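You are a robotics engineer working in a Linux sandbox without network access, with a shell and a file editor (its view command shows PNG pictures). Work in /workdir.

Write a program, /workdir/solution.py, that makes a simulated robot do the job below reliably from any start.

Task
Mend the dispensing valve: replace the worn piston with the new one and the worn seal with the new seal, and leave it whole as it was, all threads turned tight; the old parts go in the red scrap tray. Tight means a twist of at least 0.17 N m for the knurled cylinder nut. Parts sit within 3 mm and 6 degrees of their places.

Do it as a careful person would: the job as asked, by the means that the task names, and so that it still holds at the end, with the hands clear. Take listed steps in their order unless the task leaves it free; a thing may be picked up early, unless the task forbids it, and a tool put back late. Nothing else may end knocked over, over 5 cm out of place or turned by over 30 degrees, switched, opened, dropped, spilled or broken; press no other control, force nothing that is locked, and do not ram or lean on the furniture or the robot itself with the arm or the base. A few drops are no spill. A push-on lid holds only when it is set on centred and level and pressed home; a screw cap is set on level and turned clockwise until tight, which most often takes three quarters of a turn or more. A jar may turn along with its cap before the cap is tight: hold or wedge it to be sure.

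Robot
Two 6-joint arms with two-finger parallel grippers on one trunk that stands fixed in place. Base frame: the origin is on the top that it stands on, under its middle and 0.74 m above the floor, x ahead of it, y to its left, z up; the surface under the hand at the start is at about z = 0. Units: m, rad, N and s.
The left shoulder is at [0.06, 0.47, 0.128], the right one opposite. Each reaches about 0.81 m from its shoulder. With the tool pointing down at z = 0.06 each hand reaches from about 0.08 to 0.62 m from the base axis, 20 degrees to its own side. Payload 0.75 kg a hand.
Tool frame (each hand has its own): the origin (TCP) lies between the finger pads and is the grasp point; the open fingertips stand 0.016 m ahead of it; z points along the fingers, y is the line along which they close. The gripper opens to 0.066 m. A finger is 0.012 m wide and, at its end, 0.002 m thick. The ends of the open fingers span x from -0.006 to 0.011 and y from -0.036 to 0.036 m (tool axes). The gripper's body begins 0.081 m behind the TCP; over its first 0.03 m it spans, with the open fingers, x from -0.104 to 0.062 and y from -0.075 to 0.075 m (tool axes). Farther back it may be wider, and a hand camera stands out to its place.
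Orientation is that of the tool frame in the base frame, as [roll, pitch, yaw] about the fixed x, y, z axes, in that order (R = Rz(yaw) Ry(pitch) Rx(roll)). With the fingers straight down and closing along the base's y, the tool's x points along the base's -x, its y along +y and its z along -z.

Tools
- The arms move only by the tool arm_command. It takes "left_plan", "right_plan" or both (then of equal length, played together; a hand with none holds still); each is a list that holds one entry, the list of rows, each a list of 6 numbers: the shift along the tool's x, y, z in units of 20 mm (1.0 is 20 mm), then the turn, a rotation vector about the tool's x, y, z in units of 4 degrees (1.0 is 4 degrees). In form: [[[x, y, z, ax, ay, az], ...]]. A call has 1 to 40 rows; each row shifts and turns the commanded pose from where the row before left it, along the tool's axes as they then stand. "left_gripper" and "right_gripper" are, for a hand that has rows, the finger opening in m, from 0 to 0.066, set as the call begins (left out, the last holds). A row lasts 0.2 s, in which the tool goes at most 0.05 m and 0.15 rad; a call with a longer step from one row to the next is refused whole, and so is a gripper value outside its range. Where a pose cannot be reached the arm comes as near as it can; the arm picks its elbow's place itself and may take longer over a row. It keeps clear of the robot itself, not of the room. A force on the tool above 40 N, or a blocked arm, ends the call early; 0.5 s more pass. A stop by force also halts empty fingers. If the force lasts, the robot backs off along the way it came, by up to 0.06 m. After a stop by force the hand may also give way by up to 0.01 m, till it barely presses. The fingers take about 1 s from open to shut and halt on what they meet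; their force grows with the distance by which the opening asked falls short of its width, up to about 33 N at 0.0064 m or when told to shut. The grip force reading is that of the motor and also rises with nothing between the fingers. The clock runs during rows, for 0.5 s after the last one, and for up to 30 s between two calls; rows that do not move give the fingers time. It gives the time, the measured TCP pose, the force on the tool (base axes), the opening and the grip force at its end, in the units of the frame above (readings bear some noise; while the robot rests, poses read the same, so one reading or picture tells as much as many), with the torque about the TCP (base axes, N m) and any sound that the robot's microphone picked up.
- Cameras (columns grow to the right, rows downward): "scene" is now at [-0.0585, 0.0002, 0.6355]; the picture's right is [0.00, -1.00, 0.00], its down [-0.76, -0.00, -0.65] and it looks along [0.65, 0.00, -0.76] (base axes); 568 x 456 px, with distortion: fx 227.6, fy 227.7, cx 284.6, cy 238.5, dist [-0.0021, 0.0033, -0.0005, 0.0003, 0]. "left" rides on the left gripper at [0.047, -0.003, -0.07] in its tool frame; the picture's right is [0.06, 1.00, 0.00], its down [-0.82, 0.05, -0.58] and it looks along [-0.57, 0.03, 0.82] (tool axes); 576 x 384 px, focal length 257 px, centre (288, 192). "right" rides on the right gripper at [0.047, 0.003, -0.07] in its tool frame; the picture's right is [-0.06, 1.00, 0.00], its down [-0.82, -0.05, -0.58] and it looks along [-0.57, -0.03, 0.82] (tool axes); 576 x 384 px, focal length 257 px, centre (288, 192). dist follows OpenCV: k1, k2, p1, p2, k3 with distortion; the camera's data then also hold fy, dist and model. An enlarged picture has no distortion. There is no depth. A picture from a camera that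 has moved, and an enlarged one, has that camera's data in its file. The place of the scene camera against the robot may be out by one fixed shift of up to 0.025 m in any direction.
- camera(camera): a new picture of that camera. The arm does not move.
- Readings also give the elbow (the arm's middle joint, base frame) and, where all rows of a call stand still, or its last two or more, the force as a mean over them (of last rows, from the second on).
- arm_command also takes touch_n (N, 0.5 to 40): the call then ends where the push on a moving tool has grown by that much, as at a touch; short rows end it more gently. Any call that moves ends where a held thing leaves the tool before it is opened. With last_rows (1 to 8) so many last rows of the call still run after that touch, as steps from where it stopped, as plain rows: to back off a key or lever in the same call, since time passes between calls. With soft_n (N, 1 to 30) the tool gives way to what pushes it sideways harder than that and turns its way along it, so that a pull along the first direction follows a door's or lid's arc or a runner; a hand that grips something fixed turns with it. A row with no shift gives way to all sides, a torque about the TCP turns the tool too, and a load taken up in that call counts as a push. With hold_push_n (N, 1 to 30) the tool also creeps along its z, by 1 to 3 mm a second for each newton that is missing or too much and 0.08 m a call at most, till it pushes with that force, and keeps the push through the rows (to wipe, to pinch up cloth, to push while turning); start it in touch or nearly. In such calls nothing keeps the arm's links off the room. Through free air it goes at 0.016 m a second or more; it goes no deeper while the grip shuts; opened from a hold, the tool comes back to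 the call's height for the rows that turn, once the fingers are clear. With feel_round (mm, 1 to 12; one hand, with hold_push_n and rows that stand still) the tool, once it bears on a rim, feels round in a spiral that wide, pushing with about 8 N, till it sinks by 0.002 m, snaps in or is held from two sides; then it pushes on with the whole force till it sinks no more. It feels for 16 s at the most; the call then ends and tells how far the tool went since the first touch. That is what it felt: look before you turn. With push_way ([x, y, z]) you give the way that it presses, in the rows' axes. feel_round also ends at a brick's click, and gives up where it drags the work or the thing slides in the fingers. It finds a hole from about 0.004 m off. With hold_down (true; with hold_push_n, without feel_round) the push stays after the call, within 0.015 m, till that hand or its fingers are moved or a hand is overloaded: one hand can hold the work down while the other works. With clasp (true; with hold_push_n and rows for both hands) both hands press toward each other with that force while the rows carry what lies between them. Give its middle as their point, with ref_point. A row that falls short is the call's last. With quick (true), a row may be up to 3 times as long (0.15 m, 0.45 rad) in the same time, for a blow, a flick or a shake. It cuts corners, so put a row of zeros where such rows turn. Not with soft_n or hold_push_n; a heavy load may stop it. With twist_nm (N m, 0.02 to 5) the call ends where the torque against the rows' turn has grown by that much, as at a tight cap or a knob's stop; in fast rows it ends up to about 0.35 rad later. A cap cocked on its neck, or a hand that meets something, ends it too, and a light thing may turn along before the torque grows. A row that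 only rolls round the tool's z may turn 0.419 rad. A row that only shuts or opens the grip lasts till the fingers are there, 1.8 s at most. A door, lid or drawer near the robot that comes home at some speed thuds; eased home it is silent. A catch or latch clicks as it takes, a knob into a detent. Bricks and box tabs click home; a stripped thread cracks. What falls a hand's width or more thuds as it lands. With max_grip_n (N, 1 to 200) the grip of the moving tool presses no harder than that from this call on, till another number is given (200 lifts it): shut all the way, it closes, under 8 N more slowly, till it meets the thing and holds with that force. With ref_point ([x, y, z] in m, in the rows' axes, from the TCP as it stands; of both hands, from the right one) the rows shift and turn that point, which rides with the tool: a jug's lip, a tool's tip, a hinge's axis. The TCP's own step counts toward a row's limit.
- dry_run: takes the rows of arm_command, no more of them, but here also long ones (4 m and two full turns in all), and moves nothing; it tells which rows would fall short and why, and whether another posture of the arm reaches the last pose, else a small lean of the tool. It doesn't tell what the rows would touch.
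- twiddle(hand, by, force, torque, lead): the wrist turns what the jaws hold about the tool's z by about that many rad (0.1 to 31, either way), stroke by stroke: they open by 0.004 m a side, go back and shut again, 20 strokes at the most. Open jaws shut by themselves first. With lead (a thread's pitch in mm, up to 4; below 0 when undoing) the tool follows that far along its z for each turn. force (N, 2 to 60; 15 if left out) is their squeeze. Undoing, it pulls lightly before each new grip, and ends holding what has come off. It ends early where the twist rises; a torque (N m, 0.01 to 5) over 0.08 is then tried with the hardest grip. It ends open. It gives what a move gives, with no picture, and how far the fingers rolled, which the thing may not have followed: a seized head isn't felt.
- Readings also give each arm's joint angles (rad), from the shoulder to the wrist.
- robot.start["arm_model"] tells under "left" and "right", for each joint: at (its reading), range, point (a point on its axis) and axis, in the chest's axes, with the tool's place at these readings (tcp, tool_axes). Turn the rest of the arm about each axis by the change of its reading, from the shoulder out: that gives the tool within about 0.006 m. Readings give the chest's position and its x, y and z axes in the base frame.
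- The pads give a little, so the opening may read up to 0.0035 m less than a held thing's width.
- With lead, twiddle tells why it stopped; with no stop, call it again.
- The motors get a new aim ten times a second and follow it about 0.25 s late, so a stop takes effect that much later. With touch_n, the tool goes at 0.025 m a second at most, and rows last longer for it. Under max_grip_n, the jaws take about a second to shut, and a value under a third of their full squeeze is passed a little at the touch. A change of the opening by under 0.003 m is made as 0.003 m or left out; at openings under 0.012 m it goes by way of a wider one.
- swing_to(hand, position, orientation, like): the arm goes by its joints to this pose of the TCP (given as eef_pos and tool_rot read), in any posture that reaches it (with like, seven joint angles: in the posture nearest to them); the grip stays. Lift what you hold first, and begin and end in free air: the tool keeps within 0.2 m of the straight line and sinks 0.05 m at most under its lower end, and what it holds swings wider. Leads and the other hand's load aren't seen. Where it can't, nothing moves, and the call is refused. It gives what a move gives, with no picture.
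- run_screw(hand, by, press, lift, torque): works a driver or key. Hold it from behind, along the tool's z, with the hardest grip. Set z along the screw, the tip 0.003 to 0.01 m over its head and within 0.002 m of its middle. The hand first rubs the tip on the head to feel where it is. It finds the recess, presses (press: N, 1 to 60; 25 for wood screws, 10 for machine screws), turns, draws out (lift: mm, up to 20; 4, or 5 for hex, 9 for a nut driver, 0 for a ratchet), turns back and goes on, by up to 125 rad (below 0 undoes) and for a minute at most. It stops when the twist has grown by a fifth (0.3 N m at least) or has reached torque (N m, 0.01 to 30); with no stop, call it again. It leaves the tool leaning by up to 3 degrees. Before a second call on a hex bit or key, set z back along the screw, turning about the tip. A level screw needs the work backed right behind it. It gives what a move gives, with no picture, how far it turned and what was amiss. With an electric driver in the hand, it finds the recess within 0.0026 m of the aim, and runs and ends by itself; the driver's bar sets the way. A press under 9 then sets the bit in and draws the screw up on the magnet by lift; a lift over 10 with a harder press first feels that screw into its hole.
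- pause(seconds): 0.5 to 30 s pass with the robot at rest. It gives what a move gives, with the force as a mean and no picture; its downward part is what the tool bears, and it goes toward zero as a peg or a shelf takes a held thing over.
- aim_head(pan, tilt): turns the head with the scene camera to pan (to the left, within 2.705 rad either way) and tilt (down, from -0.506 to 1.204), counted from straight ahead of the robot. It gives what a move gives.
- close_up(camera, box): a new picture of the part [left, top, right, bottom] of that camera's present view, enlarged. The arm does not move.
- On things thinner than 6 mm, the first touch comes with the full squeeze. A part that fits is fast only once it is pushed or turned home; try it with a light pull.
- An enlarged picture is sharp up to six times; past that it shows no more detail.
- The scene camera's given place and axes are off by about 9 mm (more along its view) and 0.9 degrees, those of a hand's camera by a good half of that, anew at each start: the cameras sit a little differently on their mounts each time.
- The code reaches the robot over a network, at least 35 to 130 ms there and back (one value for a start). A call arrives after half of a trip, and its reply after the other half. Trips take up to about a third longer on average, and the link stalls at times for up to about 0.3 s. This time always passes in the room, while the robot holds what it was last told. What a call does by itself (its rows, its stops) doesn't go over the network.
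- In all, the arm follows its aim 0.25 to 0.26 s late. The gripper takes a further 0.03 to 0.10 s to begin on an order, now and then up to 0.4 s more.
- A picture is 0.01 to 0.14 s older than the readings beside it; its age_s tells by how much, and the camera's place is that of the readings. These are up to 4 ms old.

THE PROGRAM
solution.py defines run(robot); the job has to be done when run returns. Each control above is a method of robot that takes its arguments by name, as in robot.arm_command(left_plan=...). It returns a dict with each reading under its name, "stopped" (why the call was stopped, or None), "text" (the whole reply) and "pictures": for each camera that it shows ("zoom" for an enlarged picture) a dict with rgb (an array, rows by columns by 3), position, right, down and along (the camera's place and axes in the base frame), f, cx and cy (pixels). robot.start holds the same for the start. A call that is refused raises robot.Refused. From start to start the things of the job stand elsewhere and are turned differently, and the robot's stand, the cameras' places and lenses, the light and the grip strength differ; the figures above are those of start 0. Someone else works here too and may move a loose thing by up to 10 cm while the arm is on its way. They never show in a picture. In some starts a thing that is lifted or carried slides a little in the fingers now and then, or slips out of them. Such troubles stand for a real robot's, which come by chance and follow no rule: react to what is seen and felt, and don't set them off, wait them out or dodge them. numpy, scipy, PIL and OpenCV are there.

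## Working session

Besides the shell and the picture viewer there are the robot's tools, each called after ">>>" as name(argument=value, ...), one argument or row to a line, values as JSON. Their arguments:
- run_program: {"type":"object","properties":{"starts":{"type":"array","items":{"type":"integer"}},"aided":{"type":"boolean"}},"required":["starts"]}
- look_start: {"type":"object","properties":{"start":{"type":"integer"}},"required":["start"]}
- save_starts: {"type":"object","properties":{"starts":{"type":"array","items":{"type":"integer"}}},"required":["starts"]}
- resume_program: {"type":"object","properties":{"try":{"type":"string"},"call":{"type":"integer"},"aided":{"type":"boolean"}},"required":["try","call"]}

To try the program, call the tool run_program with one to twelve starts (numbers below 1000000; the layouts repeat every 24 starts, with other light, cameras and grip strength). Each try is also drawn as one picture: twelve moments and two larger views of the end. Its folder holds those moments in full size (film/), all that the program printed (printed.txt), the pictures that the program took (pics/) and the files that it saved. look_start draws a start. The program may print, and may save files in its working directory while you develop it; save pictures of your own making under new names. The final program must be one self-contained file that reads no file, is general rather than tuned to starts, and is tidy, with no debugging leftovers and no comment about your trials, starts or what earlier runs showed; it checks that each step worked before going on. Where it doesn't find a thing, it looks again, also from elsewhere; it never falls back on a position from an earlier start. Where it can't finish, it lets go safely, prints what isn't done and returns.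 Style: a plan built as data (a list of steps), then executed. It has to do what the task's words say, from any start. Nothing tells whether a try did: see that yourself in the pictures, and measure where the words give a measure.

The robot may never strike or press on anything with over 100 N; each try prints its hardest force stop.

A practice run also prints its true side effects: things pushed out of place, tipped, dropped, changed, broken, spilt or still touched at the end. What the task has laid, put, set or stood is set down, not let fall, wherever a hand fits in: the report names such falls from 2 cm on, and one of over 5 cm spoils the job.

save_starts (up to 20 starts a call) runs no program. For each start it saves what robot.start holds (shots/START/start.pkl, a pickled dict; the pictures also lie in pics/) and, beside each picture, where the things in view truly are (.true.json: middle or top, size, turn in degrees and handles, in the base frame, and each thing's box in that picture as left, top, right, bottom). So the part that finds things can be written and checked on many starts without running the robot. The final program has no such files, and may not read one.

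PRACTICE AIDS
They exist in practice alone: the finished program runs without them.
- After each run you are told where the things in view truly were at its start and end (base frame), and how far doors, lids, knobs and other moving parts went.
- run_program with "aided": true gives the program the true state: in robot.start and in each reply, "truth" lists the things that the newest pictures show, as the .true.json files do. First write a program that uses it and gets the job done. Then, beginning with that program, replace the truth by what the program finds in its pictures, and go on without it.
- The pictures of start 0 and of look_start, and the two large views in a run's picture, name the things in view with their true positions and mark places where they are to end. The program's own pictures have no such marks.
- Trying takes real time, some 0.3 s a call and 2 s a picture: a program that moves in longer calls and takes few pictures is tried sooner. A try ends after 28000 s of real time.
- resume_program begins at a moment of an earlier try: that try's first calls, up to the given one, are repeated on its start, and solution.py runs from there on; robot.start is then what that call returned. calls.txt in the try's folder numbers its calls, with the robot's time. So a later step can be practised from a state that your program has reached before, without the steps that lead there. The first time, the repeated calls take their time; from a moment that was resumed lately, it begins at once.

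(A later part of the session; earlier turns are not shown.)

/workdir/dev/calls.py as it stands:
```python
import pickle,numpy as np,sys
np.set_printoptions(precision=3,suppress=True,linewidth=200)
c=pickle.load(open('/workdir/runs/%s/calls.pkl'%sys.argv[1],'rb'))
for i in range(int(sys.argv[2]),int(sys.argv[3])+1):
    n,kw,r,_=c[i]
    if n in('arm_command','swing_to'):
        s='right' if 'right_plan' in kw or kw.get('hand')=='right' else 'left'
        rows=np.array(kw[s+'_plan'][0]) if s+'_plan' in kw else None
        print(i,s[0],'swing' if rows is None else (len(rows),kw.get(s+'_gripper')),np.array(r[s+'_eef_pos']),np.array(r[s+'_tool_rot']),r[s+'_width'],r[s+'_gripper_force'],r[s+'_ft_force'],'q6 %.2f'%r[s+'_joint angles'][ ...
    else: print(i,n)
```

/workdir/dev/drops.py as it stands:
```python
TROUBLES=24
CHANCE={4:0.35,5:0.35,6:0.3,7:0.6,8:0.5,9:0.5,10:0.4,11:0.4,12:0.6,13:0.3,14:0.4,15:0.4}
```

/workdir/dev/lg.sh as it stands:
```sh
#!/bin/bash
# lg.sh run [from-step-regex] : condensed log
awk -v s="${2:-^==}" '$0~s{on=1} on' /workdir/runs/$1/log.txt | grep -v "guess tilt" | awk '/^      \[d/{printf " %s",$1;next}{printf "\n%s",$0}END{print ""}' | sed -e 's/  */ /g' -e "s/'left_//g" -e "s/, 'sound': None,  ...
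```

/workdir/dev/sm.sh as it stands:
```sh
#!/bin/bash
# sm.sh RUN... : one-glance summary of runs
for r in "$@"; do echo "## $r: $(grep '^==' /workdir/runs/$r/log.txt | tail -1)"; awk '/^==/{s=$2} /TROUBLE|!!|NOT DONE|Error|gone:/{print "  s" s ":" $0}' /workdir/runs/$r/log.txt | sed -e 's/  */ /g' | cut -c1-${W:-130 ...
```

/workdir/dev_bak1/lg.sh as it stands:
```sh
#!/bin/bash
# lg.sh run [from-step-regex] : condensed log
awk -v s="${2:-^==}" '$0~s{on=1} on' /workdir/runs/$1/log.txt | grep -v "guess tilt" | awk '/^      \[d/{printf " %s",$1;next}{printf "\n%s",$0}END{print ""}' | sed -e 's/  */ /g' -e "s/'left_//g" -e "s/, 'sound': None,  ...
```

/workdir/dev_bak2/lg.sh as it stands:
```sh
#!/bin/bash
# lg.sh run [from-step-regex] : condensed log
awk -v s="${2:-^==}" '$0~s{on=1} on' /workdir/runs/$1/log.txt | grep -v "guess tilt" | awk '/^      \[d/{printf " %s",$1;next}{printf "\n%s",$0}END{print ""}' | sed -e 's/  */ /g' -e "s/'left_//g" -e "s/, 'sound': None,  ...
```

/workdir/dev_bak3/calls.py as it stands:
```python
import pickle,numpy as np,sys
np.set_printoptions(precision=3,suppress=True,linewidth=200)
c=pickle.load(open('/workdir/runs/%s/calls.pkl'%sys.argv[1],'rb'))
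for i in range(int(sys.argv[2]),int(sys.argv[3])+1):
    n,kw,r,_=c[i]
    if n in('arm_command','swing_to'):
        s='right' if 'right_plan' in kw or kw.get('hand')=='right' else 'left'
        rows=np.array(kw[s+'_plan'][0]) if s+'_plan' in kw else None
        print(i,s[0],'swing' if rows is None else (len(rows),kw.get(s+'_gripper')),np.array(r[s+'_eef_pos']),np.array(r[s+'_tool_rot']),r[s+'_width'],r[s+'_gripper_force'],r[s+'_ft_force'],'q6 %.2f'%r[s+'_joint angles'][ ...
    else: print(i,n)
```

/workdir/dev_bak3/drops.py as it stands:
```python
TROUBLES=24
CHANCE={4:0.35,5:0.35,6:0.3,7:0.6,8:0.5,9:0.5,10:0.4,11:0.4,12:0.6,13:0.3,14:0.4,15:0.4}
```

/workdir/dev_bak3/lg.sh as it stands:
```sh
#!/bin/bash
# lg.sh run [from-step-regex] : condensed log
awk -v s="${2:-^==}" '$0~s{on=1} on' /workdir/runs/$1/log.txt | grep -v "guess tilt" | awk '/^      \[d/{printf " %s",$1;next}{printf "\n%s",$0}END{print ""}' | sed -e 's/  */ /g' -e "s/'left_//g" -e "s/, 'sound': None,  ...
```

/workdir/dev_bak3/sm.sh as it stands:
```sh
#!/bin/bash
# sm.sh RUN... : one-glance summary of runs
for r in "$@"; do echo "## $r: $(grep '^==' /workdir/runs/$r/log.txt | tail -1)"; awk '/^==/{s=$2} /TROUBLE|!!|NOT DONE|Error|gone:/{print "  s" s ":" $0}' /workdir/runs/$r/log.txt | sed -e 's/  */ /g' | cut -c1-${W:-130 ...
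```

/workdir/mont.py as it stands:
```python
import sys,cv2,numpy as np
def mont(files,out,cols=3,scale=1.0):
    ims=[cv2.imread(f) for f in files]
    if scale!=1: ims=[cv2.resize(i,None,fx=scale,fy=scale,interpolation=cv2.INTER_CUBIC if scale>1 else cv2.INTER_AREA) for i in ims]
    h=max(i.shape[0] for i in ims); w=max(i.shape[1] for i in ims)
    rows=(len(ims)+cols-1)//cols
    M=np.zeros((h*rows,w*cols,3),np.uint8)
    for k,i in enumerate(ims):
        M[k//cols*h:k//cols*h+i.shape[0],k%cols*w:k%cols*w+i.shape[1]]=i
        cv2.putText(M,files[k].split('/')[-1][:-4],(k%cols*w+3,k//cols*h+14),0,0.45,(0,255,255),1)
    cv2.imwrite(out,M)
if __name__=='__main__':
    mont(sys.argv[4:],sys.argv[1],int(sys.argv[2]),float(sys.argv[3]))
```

>>> run_program(
  starts=[125,127,128,129,130],
)

```text
start 125: the program ran to its end; ended at 1776 s after 1060 calls; force stops 0; side effects: none; picture: runs/040_start125/film.png
truly, at the start (base frame, m): new seal middle [0.195, 0.091, 0.011], turned 108.0 degrees; new piston middle [0.481, -0.107, 0.029], turned -14.0 degrees; blue air cylinder middle [0.3, 0.05, 0.098], turned -90.0 degrees; knurled cylinder nut middle [0.3, 0.079, 0.131], turned -90.0 degrees; knurled cylinder nut middle [0.3, 0.021, 0.131], turned -90.0 degrees; scrap top [0.3, 0.315, 0.004], turned -90.0 degrees; red scrap tray middle [0.3, 0.315, 0.014], turned -90.0 degrees; black valve coil middle [0.251, -0.385, 0.016], turned -90.0 degrees; blue valve coil middle [0.343, -0.385, 0.016], turned -90.0 degrees; manifold bar middle [0.272, -0.6, 0.035], turned -90.0 degrees; knurled coil nut middle [0.435, -0.466, 0.007], turned -90.0 degrees; blue valve coil middle [0.251, -0.323, 0.016], turned -90.0 degrees; black valve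 coil middle [0.343, -0.323, 0.016], turned -90.0 degrees; knurled coil nut middle [0.435, -0.408, 0.007], turned -90.0 degrees; knurled coil nut middle [0.435, -0.35, 0.007], turned -90.0 degrees; valve leaflet middle [0.55, 0.152, 0.133], turned -90.0 degrees
truly, at the end (base frame, m): blue air cylinder middle [0.3, 0.05, 0.098], turned -90.0 degrees; knurled cylinder nut middle [0.3, 0.079, 0.131], turned -154.0 degrees; knurled cylinder nut middle [0.3, 0.021, 0.131], turned 178.0 degrees; worn piston middle [0.3, 0.324, 0.017], turned -134.0 degrees; worn seal middle [0.259, 0.31, 0.015], turned -137.0 degrees; scrap top [0.3, 0.315, 0.004], turned -90.0 degrees; black valve coil middle [0.251, -0.385, 0.016], turned -90.0 degrees; blue valve coil middle [0.343, -0.385, 0.016], turned -90.0 degrees; manifold bar middle [0.272, -0.6, 0.035], turned -90.0 degrees; blue valve coil middle [0.251, -0.323, 0.016], turned -90.0 degrees; knurled coil nut middle [0.435, -0.466, 0.007], turned -90.0 degrees; red scrap tray middle [0.3, 0.315, 0.014], turned -90.0 degrees; black valve coil middle [0.343, -0.323, 0.016], turned -90.0 degrees; knurled coil nut middle [0.435, -0.408, 0.007], turned -90.0 degrees; knurled coil nut middle [0.435, -0.35, 0.007], turned -90.0 degrees; valve island leaflet middle [0.609, -0.6, 0.133], turned -90.0 degrees
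Trouble: induced.
Trouble: the new piston is stuck above its seat.
Trouble: the left arm has no free way.
Trouble: induced.
Trouble: the spring cannot be got at.
Trouble: the spring cannot be got at.
Trouble: the spring cannot be got at.
Trouble: the spring is not where it was.
Trouble: induced.

start 127: the program ran to its end; ended at 1127 s after 783 calls; force stops 0; side effects: none; picture: runs/040_start127/film.png
truly, at the start (base frame, m): new seal middle [0.25, -0.181, 0.011], turned -167.0 degrees; new piston middle [0.189, 0.026, 0.029], turned -89.0 degrees; blue air cylinder middle [0.3, 0.05, 0.098], turned -90.0 degrees; knurled cylinder nut middle [0.3, 0.079, 0.131], turned -90.0 degrees; knurled cylinder nut middle [0.3, 0.021, 0.131], turned -90.0 degrees; scrap top [0.3, 0.315, 0.004], turned -90.0 degrees; piston holder middle [0.4, -0.085, 0.019], turned -90.0 degrees; red scrap tray middle [0.3, 0.315, 0.014], turned -90.0 degrees; valve leaflet middle [0.606, 0.126, 0.133], turned -93.0 degrees; blue valve coil middle [0.252, -0.323, 0.016], turned -90.0 degrees; black valve coil middle [0.344, -0.323, 0.016], turned -90.0 degrees; black valve coil middle [0.252, -0.385, 0.016], turned -90.0 degrees; blue valve coil middle [0.344, -0.385, 0.016], turned -90.0 degrees; knurled coil nut middle [0.435, -0.35, 0.007], turned -90.0 degrees
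truly, at the end (base frame, m): blue air cylinder middle [0.3, 0.051, 0.098], turned -90.0 degrees; knurled cylinder nut middle [0.246, 0.047, 0.007], turned 44.0 degrees; knurled cylinder nut middle [0.315, 0.052, 0.131], turned 65.0 degrees; worn piston middle [0.292, 0.327, 0.017], turned -66.0 degrees; worn seal middle [0.339, 0.314, 0.015], turned 0.0 degrees; scrap top [0.3, 0.315, 0.004], turned -90.0 degrees; black valve coil middle [0.252, -0.385, 0.016], turned -90.0 degrees; blue valve coil middle [0.344, -0.385, 0.016], turned -90.0 degrees; manifold bar middle [0.272, -0.6, 0.035], turned -90.0 degrees; blue valve coil middle [0.252, -0.323, 0.016], turned -90.0 degrees; black valve coil middle [0.344, -0.323, 0.016], turned -90.0 degrees; knurled coil nut middle [0.435, -0.466, 0.007], turned -90.0 degrees; knurled coil nut middle [0.435, -0.408, 0.007], turned -90.0 degrees; red scrap tray middle [0.3, 0.315, 0.014], turned -90.0 degrees; knurled coil nut middle [0.435, -0.35, 0.007], turned -90.0 degrees; valve island leaflet middle [0.609, -0.6, 0.133], turned -90.0 degrees
Trouble: induced.
Trouble: induced.
Trouble: induced.
Trouble: the spring is not where it was.
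Trouble: the right nut is not where it was.
Trouble: the right nut is not where it was.
Trouble: the right nut is not where it was.
Trouble: the right nut is not where it was.
Trouble: the right nut is not where it was.
Trouble: the right nut is not where it was.
Trouble: the right nut is not where it was.
Trouble: the right nut is not where it was.
NOT DONE screw the right nut tight

start 128: the program ran to its end; ended at 1180 s after 683 calls; force stops 0; side effects: none; picture: runs/040_start128/film.png
truly, at the start (base frame, m): new seal middle [0.268, -0.01, 0.011], turned -147.0 degrees; new piston middle [0.205, -0.001, 0.029], turned -176.0 degrees; blue air cylinder middle [0.25, 0.1, 0.098], turned -90.0 degrees; knurled cylinder nut middle [0.25, 0.129, 0.131], turned -90.0 degrees; knurled cylinder nut middle [0.25, 0.071, 0.131], turned -90.0 degrees; scrap top [0.25, 0.365, 0.004], turned -90.0 degrees; red scrap tray middle [0.25, 0.365, 0.014], turned -90.0 degrees; manifold bar middle [0.222, -0.55, 0.035], turned -90.0 degrees; knurled coil nut middle [0.385, -0.416, 0.007], turned -90.0 degrees; blue valve coil middle [0.293, -0.335, 0.016], turned -90.0 degrees; valve leaflet middle [0.53, 0.159, 0.133], turned -80.0 degrees; knurled coil nut middle [0.385, -0.358, 0.007], turned -90.0 degrees; black valve coil middle [0.201, -0.335, 0.016], turned -90.0 degrees; valve island leaflet middle [0.559, -0.55, 0.133], turned -90.0 degrees; black valve coil middle [0.293, -0.273, 0.016], turned -90.0 degrees; knurled coil nut middle [0.385, -0.3, 0.007], turned -90.0 degrees
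truly, at the end (base frame, m): blue air cylinder middle [0.25, 0.1, 0.098], turned -90.0 degrees; knurled cylinder nut middle [0.25, 0.129, 0.131], turned 177.0 degrees; knurled cylinder nut middle [0.25, 0.071, 0.131], turned 15.0 degrees; worn piston middle [0.265, 0.378, 0.017], turned -149.0 degrees; worn seal middle [0.21, 0.363, 0.015], turned 0.0 degrees; scrap top [0.25, 0.365, 0.004], turned -90.0 degrees; manifold bar middle [0.222, -0.55, 0.035], turned -90.0 degrees; knurled coil nut middle [0.385, -0.416, 0.007], turned -90.0 degrees; red scrap tray middle [0.25, 0.365, 0.014], turned -90.0 degrees; blue valve coil middle [0.293, -0.335, 0.016], turned -90.0 degrees; knurled coil nut middle [0.385, -0.358, 0.007], turned -90.0 degrees; black valve coil middle [0.201, -0.335, 0.016], turned -90.0 degrees; valve island leaflet middle [0.559, -0.55, 0.133], turned -90.0 degrees; black valve coil middle [0.293, -0.273, 0.016], turned -90.0 degrees; knurled coil nut middle [0.385, -0.3, 0.007], turned -90.0 degrees; blue valve coil middle [0.201, -0.273, 0.016], turned -90.0 degrees
Trouble: induced.
Trouble: induced.
Trouble: induced.
Trouble: the new seal cannot be got at.
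Trouble: induced.

start 129: the program ran to its end; ended at 2487 s after 1827 calls; force stops 0; side effects: none; picture: runs/040_start129/film.png
truly, at the start (base frame, m): new seal middle [0.222, 0.202, 0.011], turned 42.0 degrees; new piston middle [0.275, 0.013, 0.024], turned 100.0 degrees; blue air cylinder middle [0.25, 0.1, 0.098], turned -90.0 degrees; knurled cylinder nut middle [0.25, 0.129, 0.131], turned -90.0 degrees; knurled cylinder nut middle [0.25, 0.071, 0.131], turned -90.0 degrees; scrap top [0.25, 0.365, 0.004], turned -90.0 degrees; red scrap tray middle [0.25, 0.365, 0.014], turned -90.0 degrees; manifold bar middle [0.222, -0.55, 0.035], turned -90.0 degrees; knurled coil nut middle [0.385, -0.416, 0.007], turned -90.0 degrees; blue valve coil middle [0.293, -0.335, 0.016], turned -90.0 degrees; knurled coil nut middle [0.385, -0.358, 0.007], turned -90.0 degrees; black valve coil middle [0.201, -0.335, 0.016], turned -90.0 degrees; valve island leaflet middle [0.559, -0.55, 0.133], turned -90.0 degrees; black valve coil middle [0.293, -0.273, 0.016], turned -90.0 degrees; knurled coil nut middle [0.385, -0.3, 0.007], turned -90.0 degrees; blue valve coil middle [0.201, -0.273, 0.016], turned -90.0 degrees
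truly, at the end (base frame, m): blue air cylinder middle [0.249, 0.1, 0.098], turned -90.0 degrees; knurled cylinder nut middle [0.109, 0.159, 0.007], turned -4.0 degrees; knurled cylinder nut middle [0.25, 0.071, 0.131], turned 116.0 degrees; worn piston middle [0.249, 0.377, 0.017], turned -44.0 degrees; worn seal middle [0.288, 0.366, 0.015], turned 0.0 degrees; scrap top [0.25, 0.368, 0.004], turned -89.0 degrees; manifold bar middle [0.222, -0.55, 0.035], turned -90.0 degrees; red scrap tray middle [0.25, 0.368, 0.014], turned -89.0 degrees; knurled coil nut middle [0.385, -0.416, 0.007], turned -90.0 degrees; blue valve coil middle [0.293, -0.335, 0.016], turned -90.0 degrees; knurled coil nut middle [0.385, -0.358, 0.007], turned -90.0 degrees; black valve coil middle [0.201, -0.335, 0.016], turned -90.0 degrees; valve island leaflet middle [0.559, -0.55, 0.133], turned -90.0 degrees; black valve coil middle [0.293, -0.273, 0.016], turned -90.0 degrees; knurled coil nut middle [0.385, -0.3, 0.007], turned -90.0 degrees; blue valve coil middle [0.201, -0.273, 0.016], turned -90.0 degrees
Trouble: induced.
Trouble: induced.
Trouble: induced.
Trouble: induced.
Trouble: there is no room to put the right nut.
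Trouble: there is no room to put the right nut.
Trouble: the right nut is not where it was.
Trouble: the right nut does not get tight.
Trouble: the right nut does not get tight.
Trouble: the right nut does not get tight.
Trouble: the right nut does not get tight.
NOT DONE screw the right nut tight

start 130: the program ran to its end; ended at 1486 s after 817 calls; force stops 0; side effects: none; picture: runs/040_start130/film.png
truly, at the start (base frame, m): new seal middle [0.408, 0.033, 0.011], turned 159.0 degrees; new piston middle [0.302, -0.093, 0.029], turned 128.0 degrees; blue air cylinder middle [0.3, 0.05, 0.098], turned -90.0 degrees; knurled cylinder nut middle [0.3, 0.079, 0.131], turned -90.0 degrees; knurled cylinder nut middle [0.3, 0.021, 0.131], turned -90.0 degrees; scrap top [0.3, 0.315, 0.004], turned -90.0 degrees; red scrap tray middle [0.3, 0.315, 0.014], turned -90.0 degrees; black valve coil middle [0.251, -0.385, 0.016], turned -90.0 degrees; blue valve coil middle [0.343, -0.385, 0.016], turned -90.0 degrees; manifold bar middle [0.272, -0.6, 0.035], turned -90.0 degrees; knurled coil nut middle [0.435, -0.466, 0.007], turned -90.0 degrees; blue valve coil middle [0.251, -0.323, 0.016], turned -90.0 degrees; black valve coil middle [0.343, -0.323, 0.016], turned -90.0 degrees; knurled coil nut middle [0.435, -0.408, 0.007], turned -90.0 degrees; knurled coil nut middle [0.435, -0.35, 0.007], turned -90.0 degrees; valve leaflet middle [0.594, 0.06, 0.133], turned -94.0 degrees
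truly, at the end (base frame, m): blue air cylinder middle [0.3, 0.05, 0.098], turned -90.0 degrees; knurled cylinder nut middle [0.3, 0.079, 0.131], turned 26.0 degrees; knurled cylinder nut middle [0.3, 0.021, 0.131], turned -109.0 degrees; worn piston middle [0.29, 0.327, 0.017], turned -66.0 degrees; worn seal middle [0.338, 0.315, 0.015], turned -125.0 degrees; scrap top [0.3, 0.315, 0.004], turned -90.0 degrees; black valve coil middle [0.251, -0.385, 0.016], turned -90.0 degrees; blue valve coil middle [0.343, -0.385, 0.016], turned -90.0 degrees; manifold bar middle [0.272, -0.6, 0.035], turned -90.0 degrees; blue valve coil middle [0.251, -0.323, 0.016], turned -90.0 degrees; knurled coil nut middle [0.435, -0.466, 0.007], turned -90.0 degrees; black valve coil middle [0.343, -0.323, 0.016], turned -90.0 degrees; knurled coil nut middle [0.435, -0.408, 0.007], turned -90.0 degrees; red scrap tray middle [0.3, 0.315, 0.014], turned -90.0 degrees; knurled coil nut middle [0.435, -0.35, 0.007], turned -90.0 degrees; valve island leaflet middle [0.609, -0.6, 0.133], turned -90.0 degrees
Trouble: induced.
Trouble: induced.
Trouble: induced.
Trouble: the new piston is not where it was.
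Trouble: the left arm was stopped: stopped in row 7 (left hand): the held thing left the tool; the commanded pose is now the measured one.
Trouble: induced.
Trouble: induced.
```

```bash
cd /workdir/dev
for r in 125 127 128 129 130; do N=30 W=100 ./sm.sh 040_start$r | grep -v "TROUBLE induced\|out of step" | awk '{k=$0; sub(/\| call.*/,"",k); if(k!=p) print; p=k}'; done
```

```text
## 040_start125: == 16 take the hands clear call 1059 t 1770
 s9: !! INDUCED DROP worn seal [ 6.63 17.21 171.83] tilt 8
 s11: TROUBLE the new piston is stuck above its seat | call 400
 s11: TROUBLE the left arm has no free way | call 402
 s12: !! INDUCED DROP spring [ 61.5 71.14 102.87] tilt 3
 s12: TROUBLE the spring cannot be got at | call 509
 s12: TROUBLE the spring is not where it was | call 542
 s14: !! INDUCED DROP right nut [-34.4 51.91 160.15] tilt 8
## 040_start127: == 14 screw the right nut tight call 615 t 936
 s4: !! INDUCED DROP left nut [-91.82 87.82 133.31] tilt 14
 s5: !! INDUCED DROP right nut [-11.2 -18.77 165.69] tilt 1
 s6: gone: right nut
 s12: !! INDUCED DROP spring [ 18.7 19.02 178.92] tilt 5
 s12: TROUBLE the spring is not where it was | call 508
 s14: TROUBLE the right nut is not where it was | call 644
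 s14:NOT DONE
## 040_start128: == 16 take the hands clear call 682 t 1176
 s6: !! INDUCED DROP cylinder [-156.5 53.63 96.86] tilt 3
 s7: !! INDUCED DROP spring [ 83.62 138.28 65.92] tilt 3
 s10: !! INDUCED DROP new seal [ -5.03 9.34 220.66] tilt 9
 s10: TROUBLE the new seal cannot be got at | call 285
 s12: !! INDUCED DROP spring [-158.34 46.57 114.57] tilt 51
## 040_start129: == 14 screw the right nut tight call 464 t 888
 s7: !! INDUCED DROP spring [-148.71 -2.57 81.24] tilt 1
 s8: !! INDUCED DROP worn piston [ 33.75 82.11 177.44] tilt 15
 s11: !! INDUCED DROP new piston [ 29.07 -81.53 215.15] tilt 142
 s14: !! INDUCED DROP right nut [ 85.36 115.54 83.21] tilt 6
 s14: TROUBLE there is no room to put the right nut | call 496
 s14: TROUBLE the right nut is not where it was | call 525
 s14: TROUBLE the right nut does not get tight | call 895
 s14:NOT DONE
## 040_start130: == 16 take the hands clear call 816 t 1481
 s6: !! INDUCED DROP cylinder [-106.01 14.97 132.82] tilt 3
 s9: !! INDUCED DROP worn seal [ 23.96 37.93 162.72] tilt 8
 s10: !! INDUCED DROP new seal [ 67.89 -17.76 120.88] tilt 3
 s11: TROUBLE the new piston is not where it was | call 387
 s11: !! clock: 731.5 | left_eef_pos: [0.305, -0.0346, 0.185] | left_tool_rot: [3.122, 0.335, 1.859]
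 s11: TROUBLE the left arm was stopped: stopped in row 7 (left hand): the held thing left the tool; 
 s12: !! INDUCED DROP spring [ -1.31 0.52 175.45] tilt 3
 s14: !! INDUCED DROP right nut [75.04 87.58 91.75] tilt 4
```

```bash
cd /workdir/dev && W=110 ./lg.sh 040_start127 '^== 14' | grep -v "tray amiss\|^ move" | head -24; echo ......; W=130 ./lg.sh 040_start129 '^== 14' | grep -v "tray amiss\|^ move\|travel\|look share" | head -60
```

```text
== 14 screw the right nut tight call 615 t 936 [d324]
 seek right nut [-16.82 3.54 8. ] sure 0.17 [d325]
 seek right nut [-3.99 54.87 8. ] sure 0.19 [d326]
 seek right nut [ 5.18 -53.3 8. ] sure 0.16 [d327]
 seek right nut [348.33 -74. 8. ] sure 0.13 [d328]
 seek right nut [ 203.5 -118. 8. ] sure 0.28 [d329]
 seek right nut [ 33. -371. 8.] sure 0.27 [d330]
 seek right nut [ 346.5 -160.17 8. ] sure 0.19 [d331]
 seek right nut [ 75.17 -380.17 8. ] sure 0.16 [d332]
 seek right nut [126.18 14.54 8. ] sure 0.57 [d334]
 seek right nut [-16.82 5.37 8. ] sure 0.12 [d335]
 seek right nut [-5.82 53.04 8. ] sure 0.21 [d336]
 seek right nut [ -5.82 -53.3 8. ] sure 0.20 [d337]
 travel t 962 miss [ -0.9 2.75 -10.92 21.22 17.96 1.57] q [ 0.86 0.73 0.98 -0.03 1.41 0.67]
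 sight right nut sure 0.00 [d338]
 seek right nut [269.04 -43.98 8. ] sure 0.29 [d339]
 seek right nut [214.04 23.85 8. ] sure 0.16 [d340]
 seek right nut [210.37 -21.98 8. ] sure 0.27 [d341]
 seek right nut [267.21 25.69 8. ] sure 0.22 [d342]
 seek right nut [218.17 191.83 8. ] sure 0.20 [d343]
 seek right nut [348.33 -74. 8. ] sure 0.09 [d344]
 seek right nut [346.5 26.83 8. ] sure 0.16 [d345]
 seek right nut [212.67 23.17 8. ] sure 0.17 [d346]
......

== 14 screw the right nut tight call 464 t 888 [d143]
 sight right nut sure 1.16 [-0.04 0.59 0.36] [d144]
 measure right nut share 0.90 n 318 [ 0.34 0.25 0.29 -4.74 -4.96 -0.02] [d145]
 measure right nut share 0.96 n 226 [-0.14 -0.41 -0.51 -4.22 9.52 -0.08] [d146]
 !! INDUCED DROP right nut [ 85.36 115.54 83.21] tilt 6
 TROUBLE induced | call 477 [d147]
 seek right nut [121.95 80.05 8. ] sure 0.49 [d148]
 seek right nut [-30.21 -35.45 8. ] sure 0.17 [d149]
 seek right nut [162.29 129.55 8. ] sure 0.36 [d150]
 seek right nut [233.79 -33.62 8. ] sure -0.04 [d151]
 seek right nut [-30.21 3.05 8. ] sure 0.14 [d152]
 sight right nut sure 0.86 [ 0.93 0.57 -2.27] [d153]
 measure right nut share 0.60 n 183 [ -0.66 -0. -1.52 -2.34 -28.5 -0.03] [d154]
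 measure right nut share 0.67 n 141 [ -0.73 -0.33 -1.83 -85.9 -28.62 -3.71] [d155]
 TROUBLE there is no room to put the right nut | call 496
 measure right nut share 0.66 n 218 [ -0.29 -0.16 -0.11 -50.86 86.34 -10.2 ] [d156]
 sight right nut sure 0.92 [-0.87 0.06 0.61] [d157] [d158]
 sight right nut sure 1.02 [0.58 0.38 0. ] [d159]
 measure right nut share 0.59 n 186 [ -0.07 -0.34 -5.9 19.38 -22.73 -0.02] [d160]
 measure right nut share 0.68 n 143 [ 1.01 -0.04 -1.93 -28.64 -90.05 -3.66] [d161]
 TROUBLE there is no room to put the right nut | call 515
 measure right nut share 0.67 n 215 [ 0.07 -0. -0.03 -4.22 -1.44 -0.46] [d162]
 sight right nut sure 0.78 [-0.81 0.54 -7.3 ] [d163] [d164]
 sight right nut sure 0.76 [ 0.03 -0.43 -9.79] [d165]
 TROUBLE the right nut is not where it was | call 525 [d166]
 sight right nut sure 0.94 [-0.22 -1. -0.04] [d167]
 measure right nut share 0.66 n 303 [ 0.29 0.51 1.18 -12.62 17.41 0.06] [d168]
 measure right nut share 0.74 n 243 [-0.22 0.98 -0.08 -6.91 -9.14 0.08] [d169]
 measure right nut share 0.71 n 234 [-0.05 0.01 -0.08 -1.09 1.42 -0. ] [d171]
 trimmed in 5 [-0.37 -0.13]
 sunk to [0.62 0.03 6.06] rim 9.3 tilt [ -0.85 -15.04]
 run down: height 5.6 twist 0.003
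 measure right nut share 0.76 n 315 [ 0.62 -0.44 -7.26 0.33 5.34 0. ] [d172]
 run down: height 1.1 twist -0.023
 measure right nut share 0.79 n 312 [ 0.48 -0.42 -2.68 -3.85 6.74 -0. ] [d173]
 run down: height 0.0 twist 0.026
 measure right nut share 0.79 n 310 [ 0.51 -0.13 -1.48 -0.83 6.17 0. ] [d174]
 run down: height 0.0 twist -0.048
 measure right nut share 0.80 n 313 [ 0.65 0.61 -1.44 -1.22 4.95 0. ] [d175]
 run down: height 0.0 twist -0.042
 measure right nut share 0.79 n 309 [ 0.73 -0.43 -1.77 -1.51 5.58 -0. ] [d176]
 wound to q6 -2.55 h 0.0 w 0.0207 g 33 off 1.7 27 [-0.04 -0.02 -0.04 -0.01 -0.04 -0.03 -0.04 -0.02 -0.01 -0.07 -0.04 -0. ] max 0.0
 measure right nut share 0.80 n 315 [ 0.45 0.38 -1.6 -0.69 6.85 0. ] [d177]
 wound to q6 -2.56 h 0.0 w 0.0202 g 33 off 0.8 27 [-0.06 -0.07 -0.07 -0.04 -0.07 -0.06 -0.05 -0.03 -0.03 -0.07 -0.02 -0.03] max 0.
 measure right nut share 0.79 n 312 [ 0.26 0.09 -1.52 -2.27 4.68 0. ] [d178]
 wound to q6 -2.55 h 0.0 w 0.0209 g 33 off 0.9 27 [-0.02 -0.03 -0.07 -0.08 -0.03 -0.06 -0.06 -0.07 -0.08 -0.01 -0.01 -0.08] max 0.
 measure right nut share 0.80 n 317 [ 0.4 0.16 -1.72 -2.43 6.77 -0. ] [d179]
 wound to q6 -2.56 h 0.0 w 0.0209 g 33 off 0.9 27 [-0.01 -0.03 -0.02 -0.05 -0.01 0.01 -0.01 -0.05 -0. -0.02 -0.03 -0.06] max 0.01
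 measure right nut share 0.79 n 313 [ 0.68 0.12 -1.76 -2.14 6.54 -0. ] [d180]
 wound to q6 -2.55 h 0.0 w 0.0202 g 33 off 0.8 27 [-0.03 -0.08 -0.02 -0.05 -0.03 -0.03 -0.05 0.02 -0. -0.04 -0.05 -0.04] max 0.02
 measure right nut share 0.79 n 313 [ 0.29 -0.13 -1.56 -2.33 6.26 -0. ] [d181]
 wound to q6 -2.56 h 0.0 w 0.0207 g 33 off 1.2 27 [-0.03 -0.04 -0.03 -0.04 -0.02 -0.04 -0.03 -0.01 -0.02 -0.02 -0.04 -0.04] max 0.
 measure right nut share 0.78 n 312 [ 0.37 -0.24 -1.58 -2.86 6.45 0. ] [d182]
 wound to q6 -2.55 h 0.0 w 0.0209 g 33 off 0.7 27 [-0.06 -0.01 -0.05 -0.02 -0.04 -0.04 -0.05 -0.02 -0.04 -0.05 -0.03 0.01] max 0.0
 measure right nut share 0.79 n 315 [ 0.13 -0. -1.52 -1.36 6.45 -0. ] [d183]
 wound to q6 -2.56 h 0.0 w 0.0202 g 33 off 1.4 27 [-0.03 -0.05 -0.04 -0.06 -0.06 -0.05 -0.07 -0.06 -0.05 -0.08 -0.05 -0.04] max 0.
 measure right nut share 0.79 n 315 [ 0.36 0.4 -1.51 -2.93 6.51 -0. ] [d184]
 wound to q6 -2.56 h 0.0 w 0.0205 g 34 off 1.0 27 [-0.02 -0. -0.02 -0.06 -0.05 -0.02 -0.03 -0.08 -0.01 -0.04 -0.02 -0.06] max 0.00
 measure right nut share 0.79 n 309 [ 0.74 -0.23 -1.48 -1.68 5.85 0. ] [d185]
```

```bash
cd /workdir/runs && python3 /workdir/mont.py /workdir/pics/a.png 4 0.7 040_start129/d153*.jpg 040_start129/d157*.jpg 040_start129/d167*.jpg 040_start129/d172*.jpg 040_start129/d185*.jpg 040_start127/d324*.jpg 040_start127/d334*.jpg 040_start127/d338*.jpg;  cd ../dev; W=110 ./lg.sh 040_start127 '^== 5' | awk '/^== 7/{exit} {print}' | grep -v "tray amiss\|^ move\|travel\|look share" | sed -n '11,34p'
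```

```text
 stroke: height 6.6 pulled 9.4
 measure right nut share 0.93 n 231 [ 0.26 0.25 -0.43 -1.18 7.21 0. ] [d042]
 !! INDUCED DROP right nut [-11.2 -18.77 165.69] tilt 1
 TROUBLE induced | call 159 [d043]
 seek right nut [-17.1 0.09 8. ] sure 0.10 [d044]
 seek right nut [-4.27 53.26 8. ] sure 0.18 [d045]
 seek right nut [ -4.27 -53.07 8. ] sure 0.18 [d046]
 seek right nut [ -9.17 -20.17 132. ] sure 0.69 [d047]
== 6 take off the cylinder call 165 t 276 [d048]
 measure cylinder share 0.92 n 192 [ 0.05 -0. 0.06 1.22 -3.98 1.16] [d050]
 measure cylinder share 0.96 n 226 [ 0.55 -0.72 0.35 -4.9 -3.75 -1.16] [d052]
 measure cylinder share 0.92 n 237 [0.7 0.07 0.1 0.51 0.01 0.94] [d053]
 sight cylinder sure 1.10 [0.66 0.44 0.18] [d054] [d055]
 gone: right nut
 seek right nut [49.18 58.54 8. ] sure 0.33 [d056]
 seek right nut [-16.82 -3.8 8. ] sure 0.14 [d057]
 seek right nut [ 3.35 -51.46 8. ] sure 0.17 [d058]
 seek right nut [-22. -23.83 80. ] sure 0.20 [d059]
 seek right nut [-1.83 29.33 80. ] sure 0.15 [d060]
 seek right nut [49.5 59.83 8. ] sure 0.33 [d061]
 seek right nut [-16.5 -4.33 8. ] sure 0.20 [d062]
 seek right nut [ 44. -372.83 8. ] sure 0.33 [d063]
 seek right nut [ 75.17 -380.17 8. ] sure 0.20 [d064]
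 seek right nut [-291.5 -8. 8. ] sure -0.08 [d065]
```

View /workdir/pics/a.png

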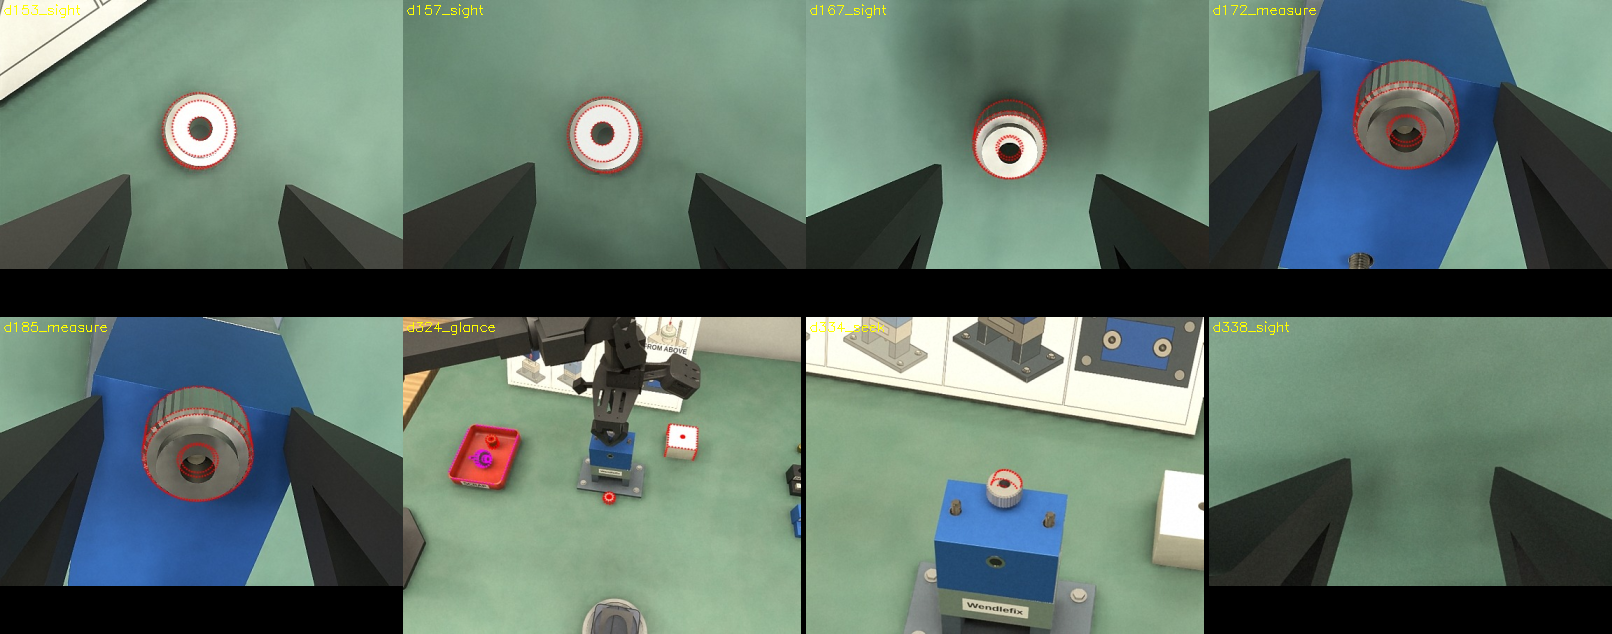

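```bash
cd /workdir/dev && W=120 ./lg.sh 040_start125 '^== 11' | awk '/^== 12/{exit} {print}' | grep -v "tray amiss\|^ move\|travel" | grep -B16 -A14 "stuck above" ; echo; W=120 ./lg.sh 040_start130 '^== 11' | awk '/^== 12/{exit} {print}' | grep -v "tray amiss\|^ move" | head -24; cat t29.py
```

```text
 measure new piston share 0.74 n 465 [0.13 0.1 0.64 3.11 1.39 3.43] [d117]
 look share 0.92 n 171 [-0.89 -0.55 -0.34 -1.18 -3.72 -5.11] [d118]
 measure new piston share 0.76 n 465 [ 0.07 -0.12 -0.09 -0.25 -0.22 -0. ] [d119]
 trimmed in 8 [-0.76 0.36]
 sunk to [ 0.25 0.4 26.92] rim 34.0 tilt [ 0.58 -26.25]
 pushed with 0 [ 0.44 -1.24 26.75]
 pushed with 7 [ 0.32 -1.26 23.65]
 pushed with 7 [ 0.58 -1.72 21.65]
 pushed with 14 [-0.29 0.86 17.86]
 pushed with 14 [-0.22 0.31 15.12]
 pushed with 14 [-0.05 0.16 12.02]
 pushed with 14 [-0.56 1.11 9.06]
 pushed with 14 [-0.2 0.38 6.18]
 pushed with 14 [-0.03 0.24 3.45]
 pushed with 14 [ 0.25 -0.24 1.6 ]
 pushed with 21 [ -2.6 5.85 -10.28]
 TROUBLE the new piston is stuck above its seat | call 400
 measure new piston share 0.45 n 313 NONE 0.24 [d120]
 TROUBLE the left arm has no free way | call 402
 measure new piston share 0.45 n 477 NONE 0.24 [d121]
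 sight new piston sure 0.00 [d122]
 seek new piston [-280.44 18.24 25. ] sure 0.14 [d123]
 seek new piston [-421.77 23.58 25. ] sure 0.17 [d124]
 seek new piston [-371.11 100.91 25. ] sure 0.06 [d125]
 seek new piston [-264.44 -43.09 25. ] sure 0.18 [d126]
 seek new piston [-371.11 52.91 25. ] sure 0.15 [d127]
 seek new piston [-280. 18. 25.] sure 0.14 [d128]
 seek new piston [ -98.67 -382. 25. ] sure -0.02 [d129]
 seek new piston [-178.67 -382. 25. ] sure 0.00 [d130]
 seek new piston [-365.33 55.33 25. ] sure 0.17 [d131]
 seek new piston [-365.33 100.67 25. ] sure 0.06 [d132] [d133]


== 11 fit the new piston call 382 t 688 [d141]
 travel t 701 miss [ -0.4 -0.45 -8.14 -10.65 8.22 2.66] q [0.8 0.53 1.38 0.28 1.41 1.04]
 sight new piston sure 0.96 [ 10.98 -3.27 -45.94] [d142]
 TROUBLE the new piston is not where it was | call 387
 travel t 718 miss [ -1.25 3.76 -17.33 30.16 14.58 4.9 ] q [ 1.18 0.74 0.89 -0.04 1.21 0.14]
 sight new piston sure 1.06 [-1.78 -0.04 0.07] [d144]
 measure new piston share 0.83 n 539 [-0.18 -0.1 -0.17 2.46 1.84 0. ] [d145]
 measure new piston share 0.85 n 440 [ 0.34 -0.98 -0.13 -5.83 6.62 0.1 ] [d146]
 !! clock: 731.5 | left_eef_pos: [0.305, -0.0346, 0.185] | left_tool_rot: [3.122, 0.335, 1.859] | left_ft_force: [-4.1, 
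 TROUBLE the left arm was stopped: stopped in row 7 (left hand): the held thing left the tool; the commanded pose is now
 seek new piston [ 46.74 -85.58 25. ] sure 0.73 [d148]
 travel t 749 miss [ -3.69 2.34 -9.7 -13.37 13.37 6.75] q [ 0.84 0.92 0.68 0.3 1.79 -0.88]
 sight new piston sure 0.84 [ 1.52 1.04 -0.5 ] [d149]
 measure new piston share 0.64 n 382 [-0.11 0.07 0.26 5.33 0.25 -1.24] [d150]
 measure new piston share 0.71 n 364 [ 1.46 0.54 3.45 51.83 21.59 -31.91] [d151]
 travel t 769 miss [-0.96 0.42 -0.77 5.44 2.72 3.06] q [ 1.35 0.35 1.67 -0.04 1.12 -1.75]
 measure new piston share 0.60 n 375 [ 0.49 -0.14 0.48 -1.28 -1.57 -1.25] [d152]
 sight new piston sure 0.64 [ 3.88 -17.37 -0.73] [d153] [d154]
 travel t 802 miss [ 4.03 2.51 -11.96 16.8 4.9 7.57] q [ 1.15 0.68 1.18 0.55 1.31 -1.74]
 sight new piston sure 0.89 [-1.86 1.28 0.82] [d155]
 measure new piston share 0.66 n 540 [ 0.41 0. 0.2 -0.07 -0.67 -0.32] [d156]
 measure new piston share 0.65 n 414 [-0.75 -0.15 1.78 -3.5 4.26 -1.59] [d157]
 travel t 821 miss [-1.29 -0.87 1.81 -7.36 0.25 -6.8 ] q [1.47 0.34 1.86 0.26 1.56 0.34]
"""regression of identify (no expectation) on saved sight views: python3 t29.py word runs..."""
import builtins,re,sys,time
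builtins.log=lambda *a:0; builtins.keep=lambda *a,**k:0
from dims import *
from bench import *
KN={'new piston':PISTON,'new seal':SEAL,'worn piston':WORN_PISTON,'worn seal':WORN_SEAL,'left nut':NUT,'right nut':NUT,'spring':SPRING,'cylinder':CYLINDER}
for run in sys.argv[2:]:
    A=load(run); L=open(f'../runs/{run}/log.txt').read().split('\n')
    for a,b in zip(L,L[1:]):
        m=re.match(r'\s+sight (.*?) sure (\S+)',a)
        if m and re.search(sys.argv[1],m[1]) and float(m[2])>0:
            n=int(b.strip()[2:5]); v=A[n-1]; k=KN[m[1]]; T0=v.info['poses'][0]; known=[(eval(s),T) for s,T in v.info['others']]
            at=apply(T0,k.anchor); fl=0.004*('worn' in m[1])
            sure,T=identify(v,k,known,at,fl,0.003)
            print('%d:%.2f/%s t%.0f/%.0f z%.1f/%.1f'%(n,sure,m[2],np.degrees(angle(T[:3,2],EZ)),np.degrees(angle(T0[:3,2],EZ)),k.shape.bottom(T)*1000,k.shape.bottom(T0)*1000),end=' | ')
    print()
```

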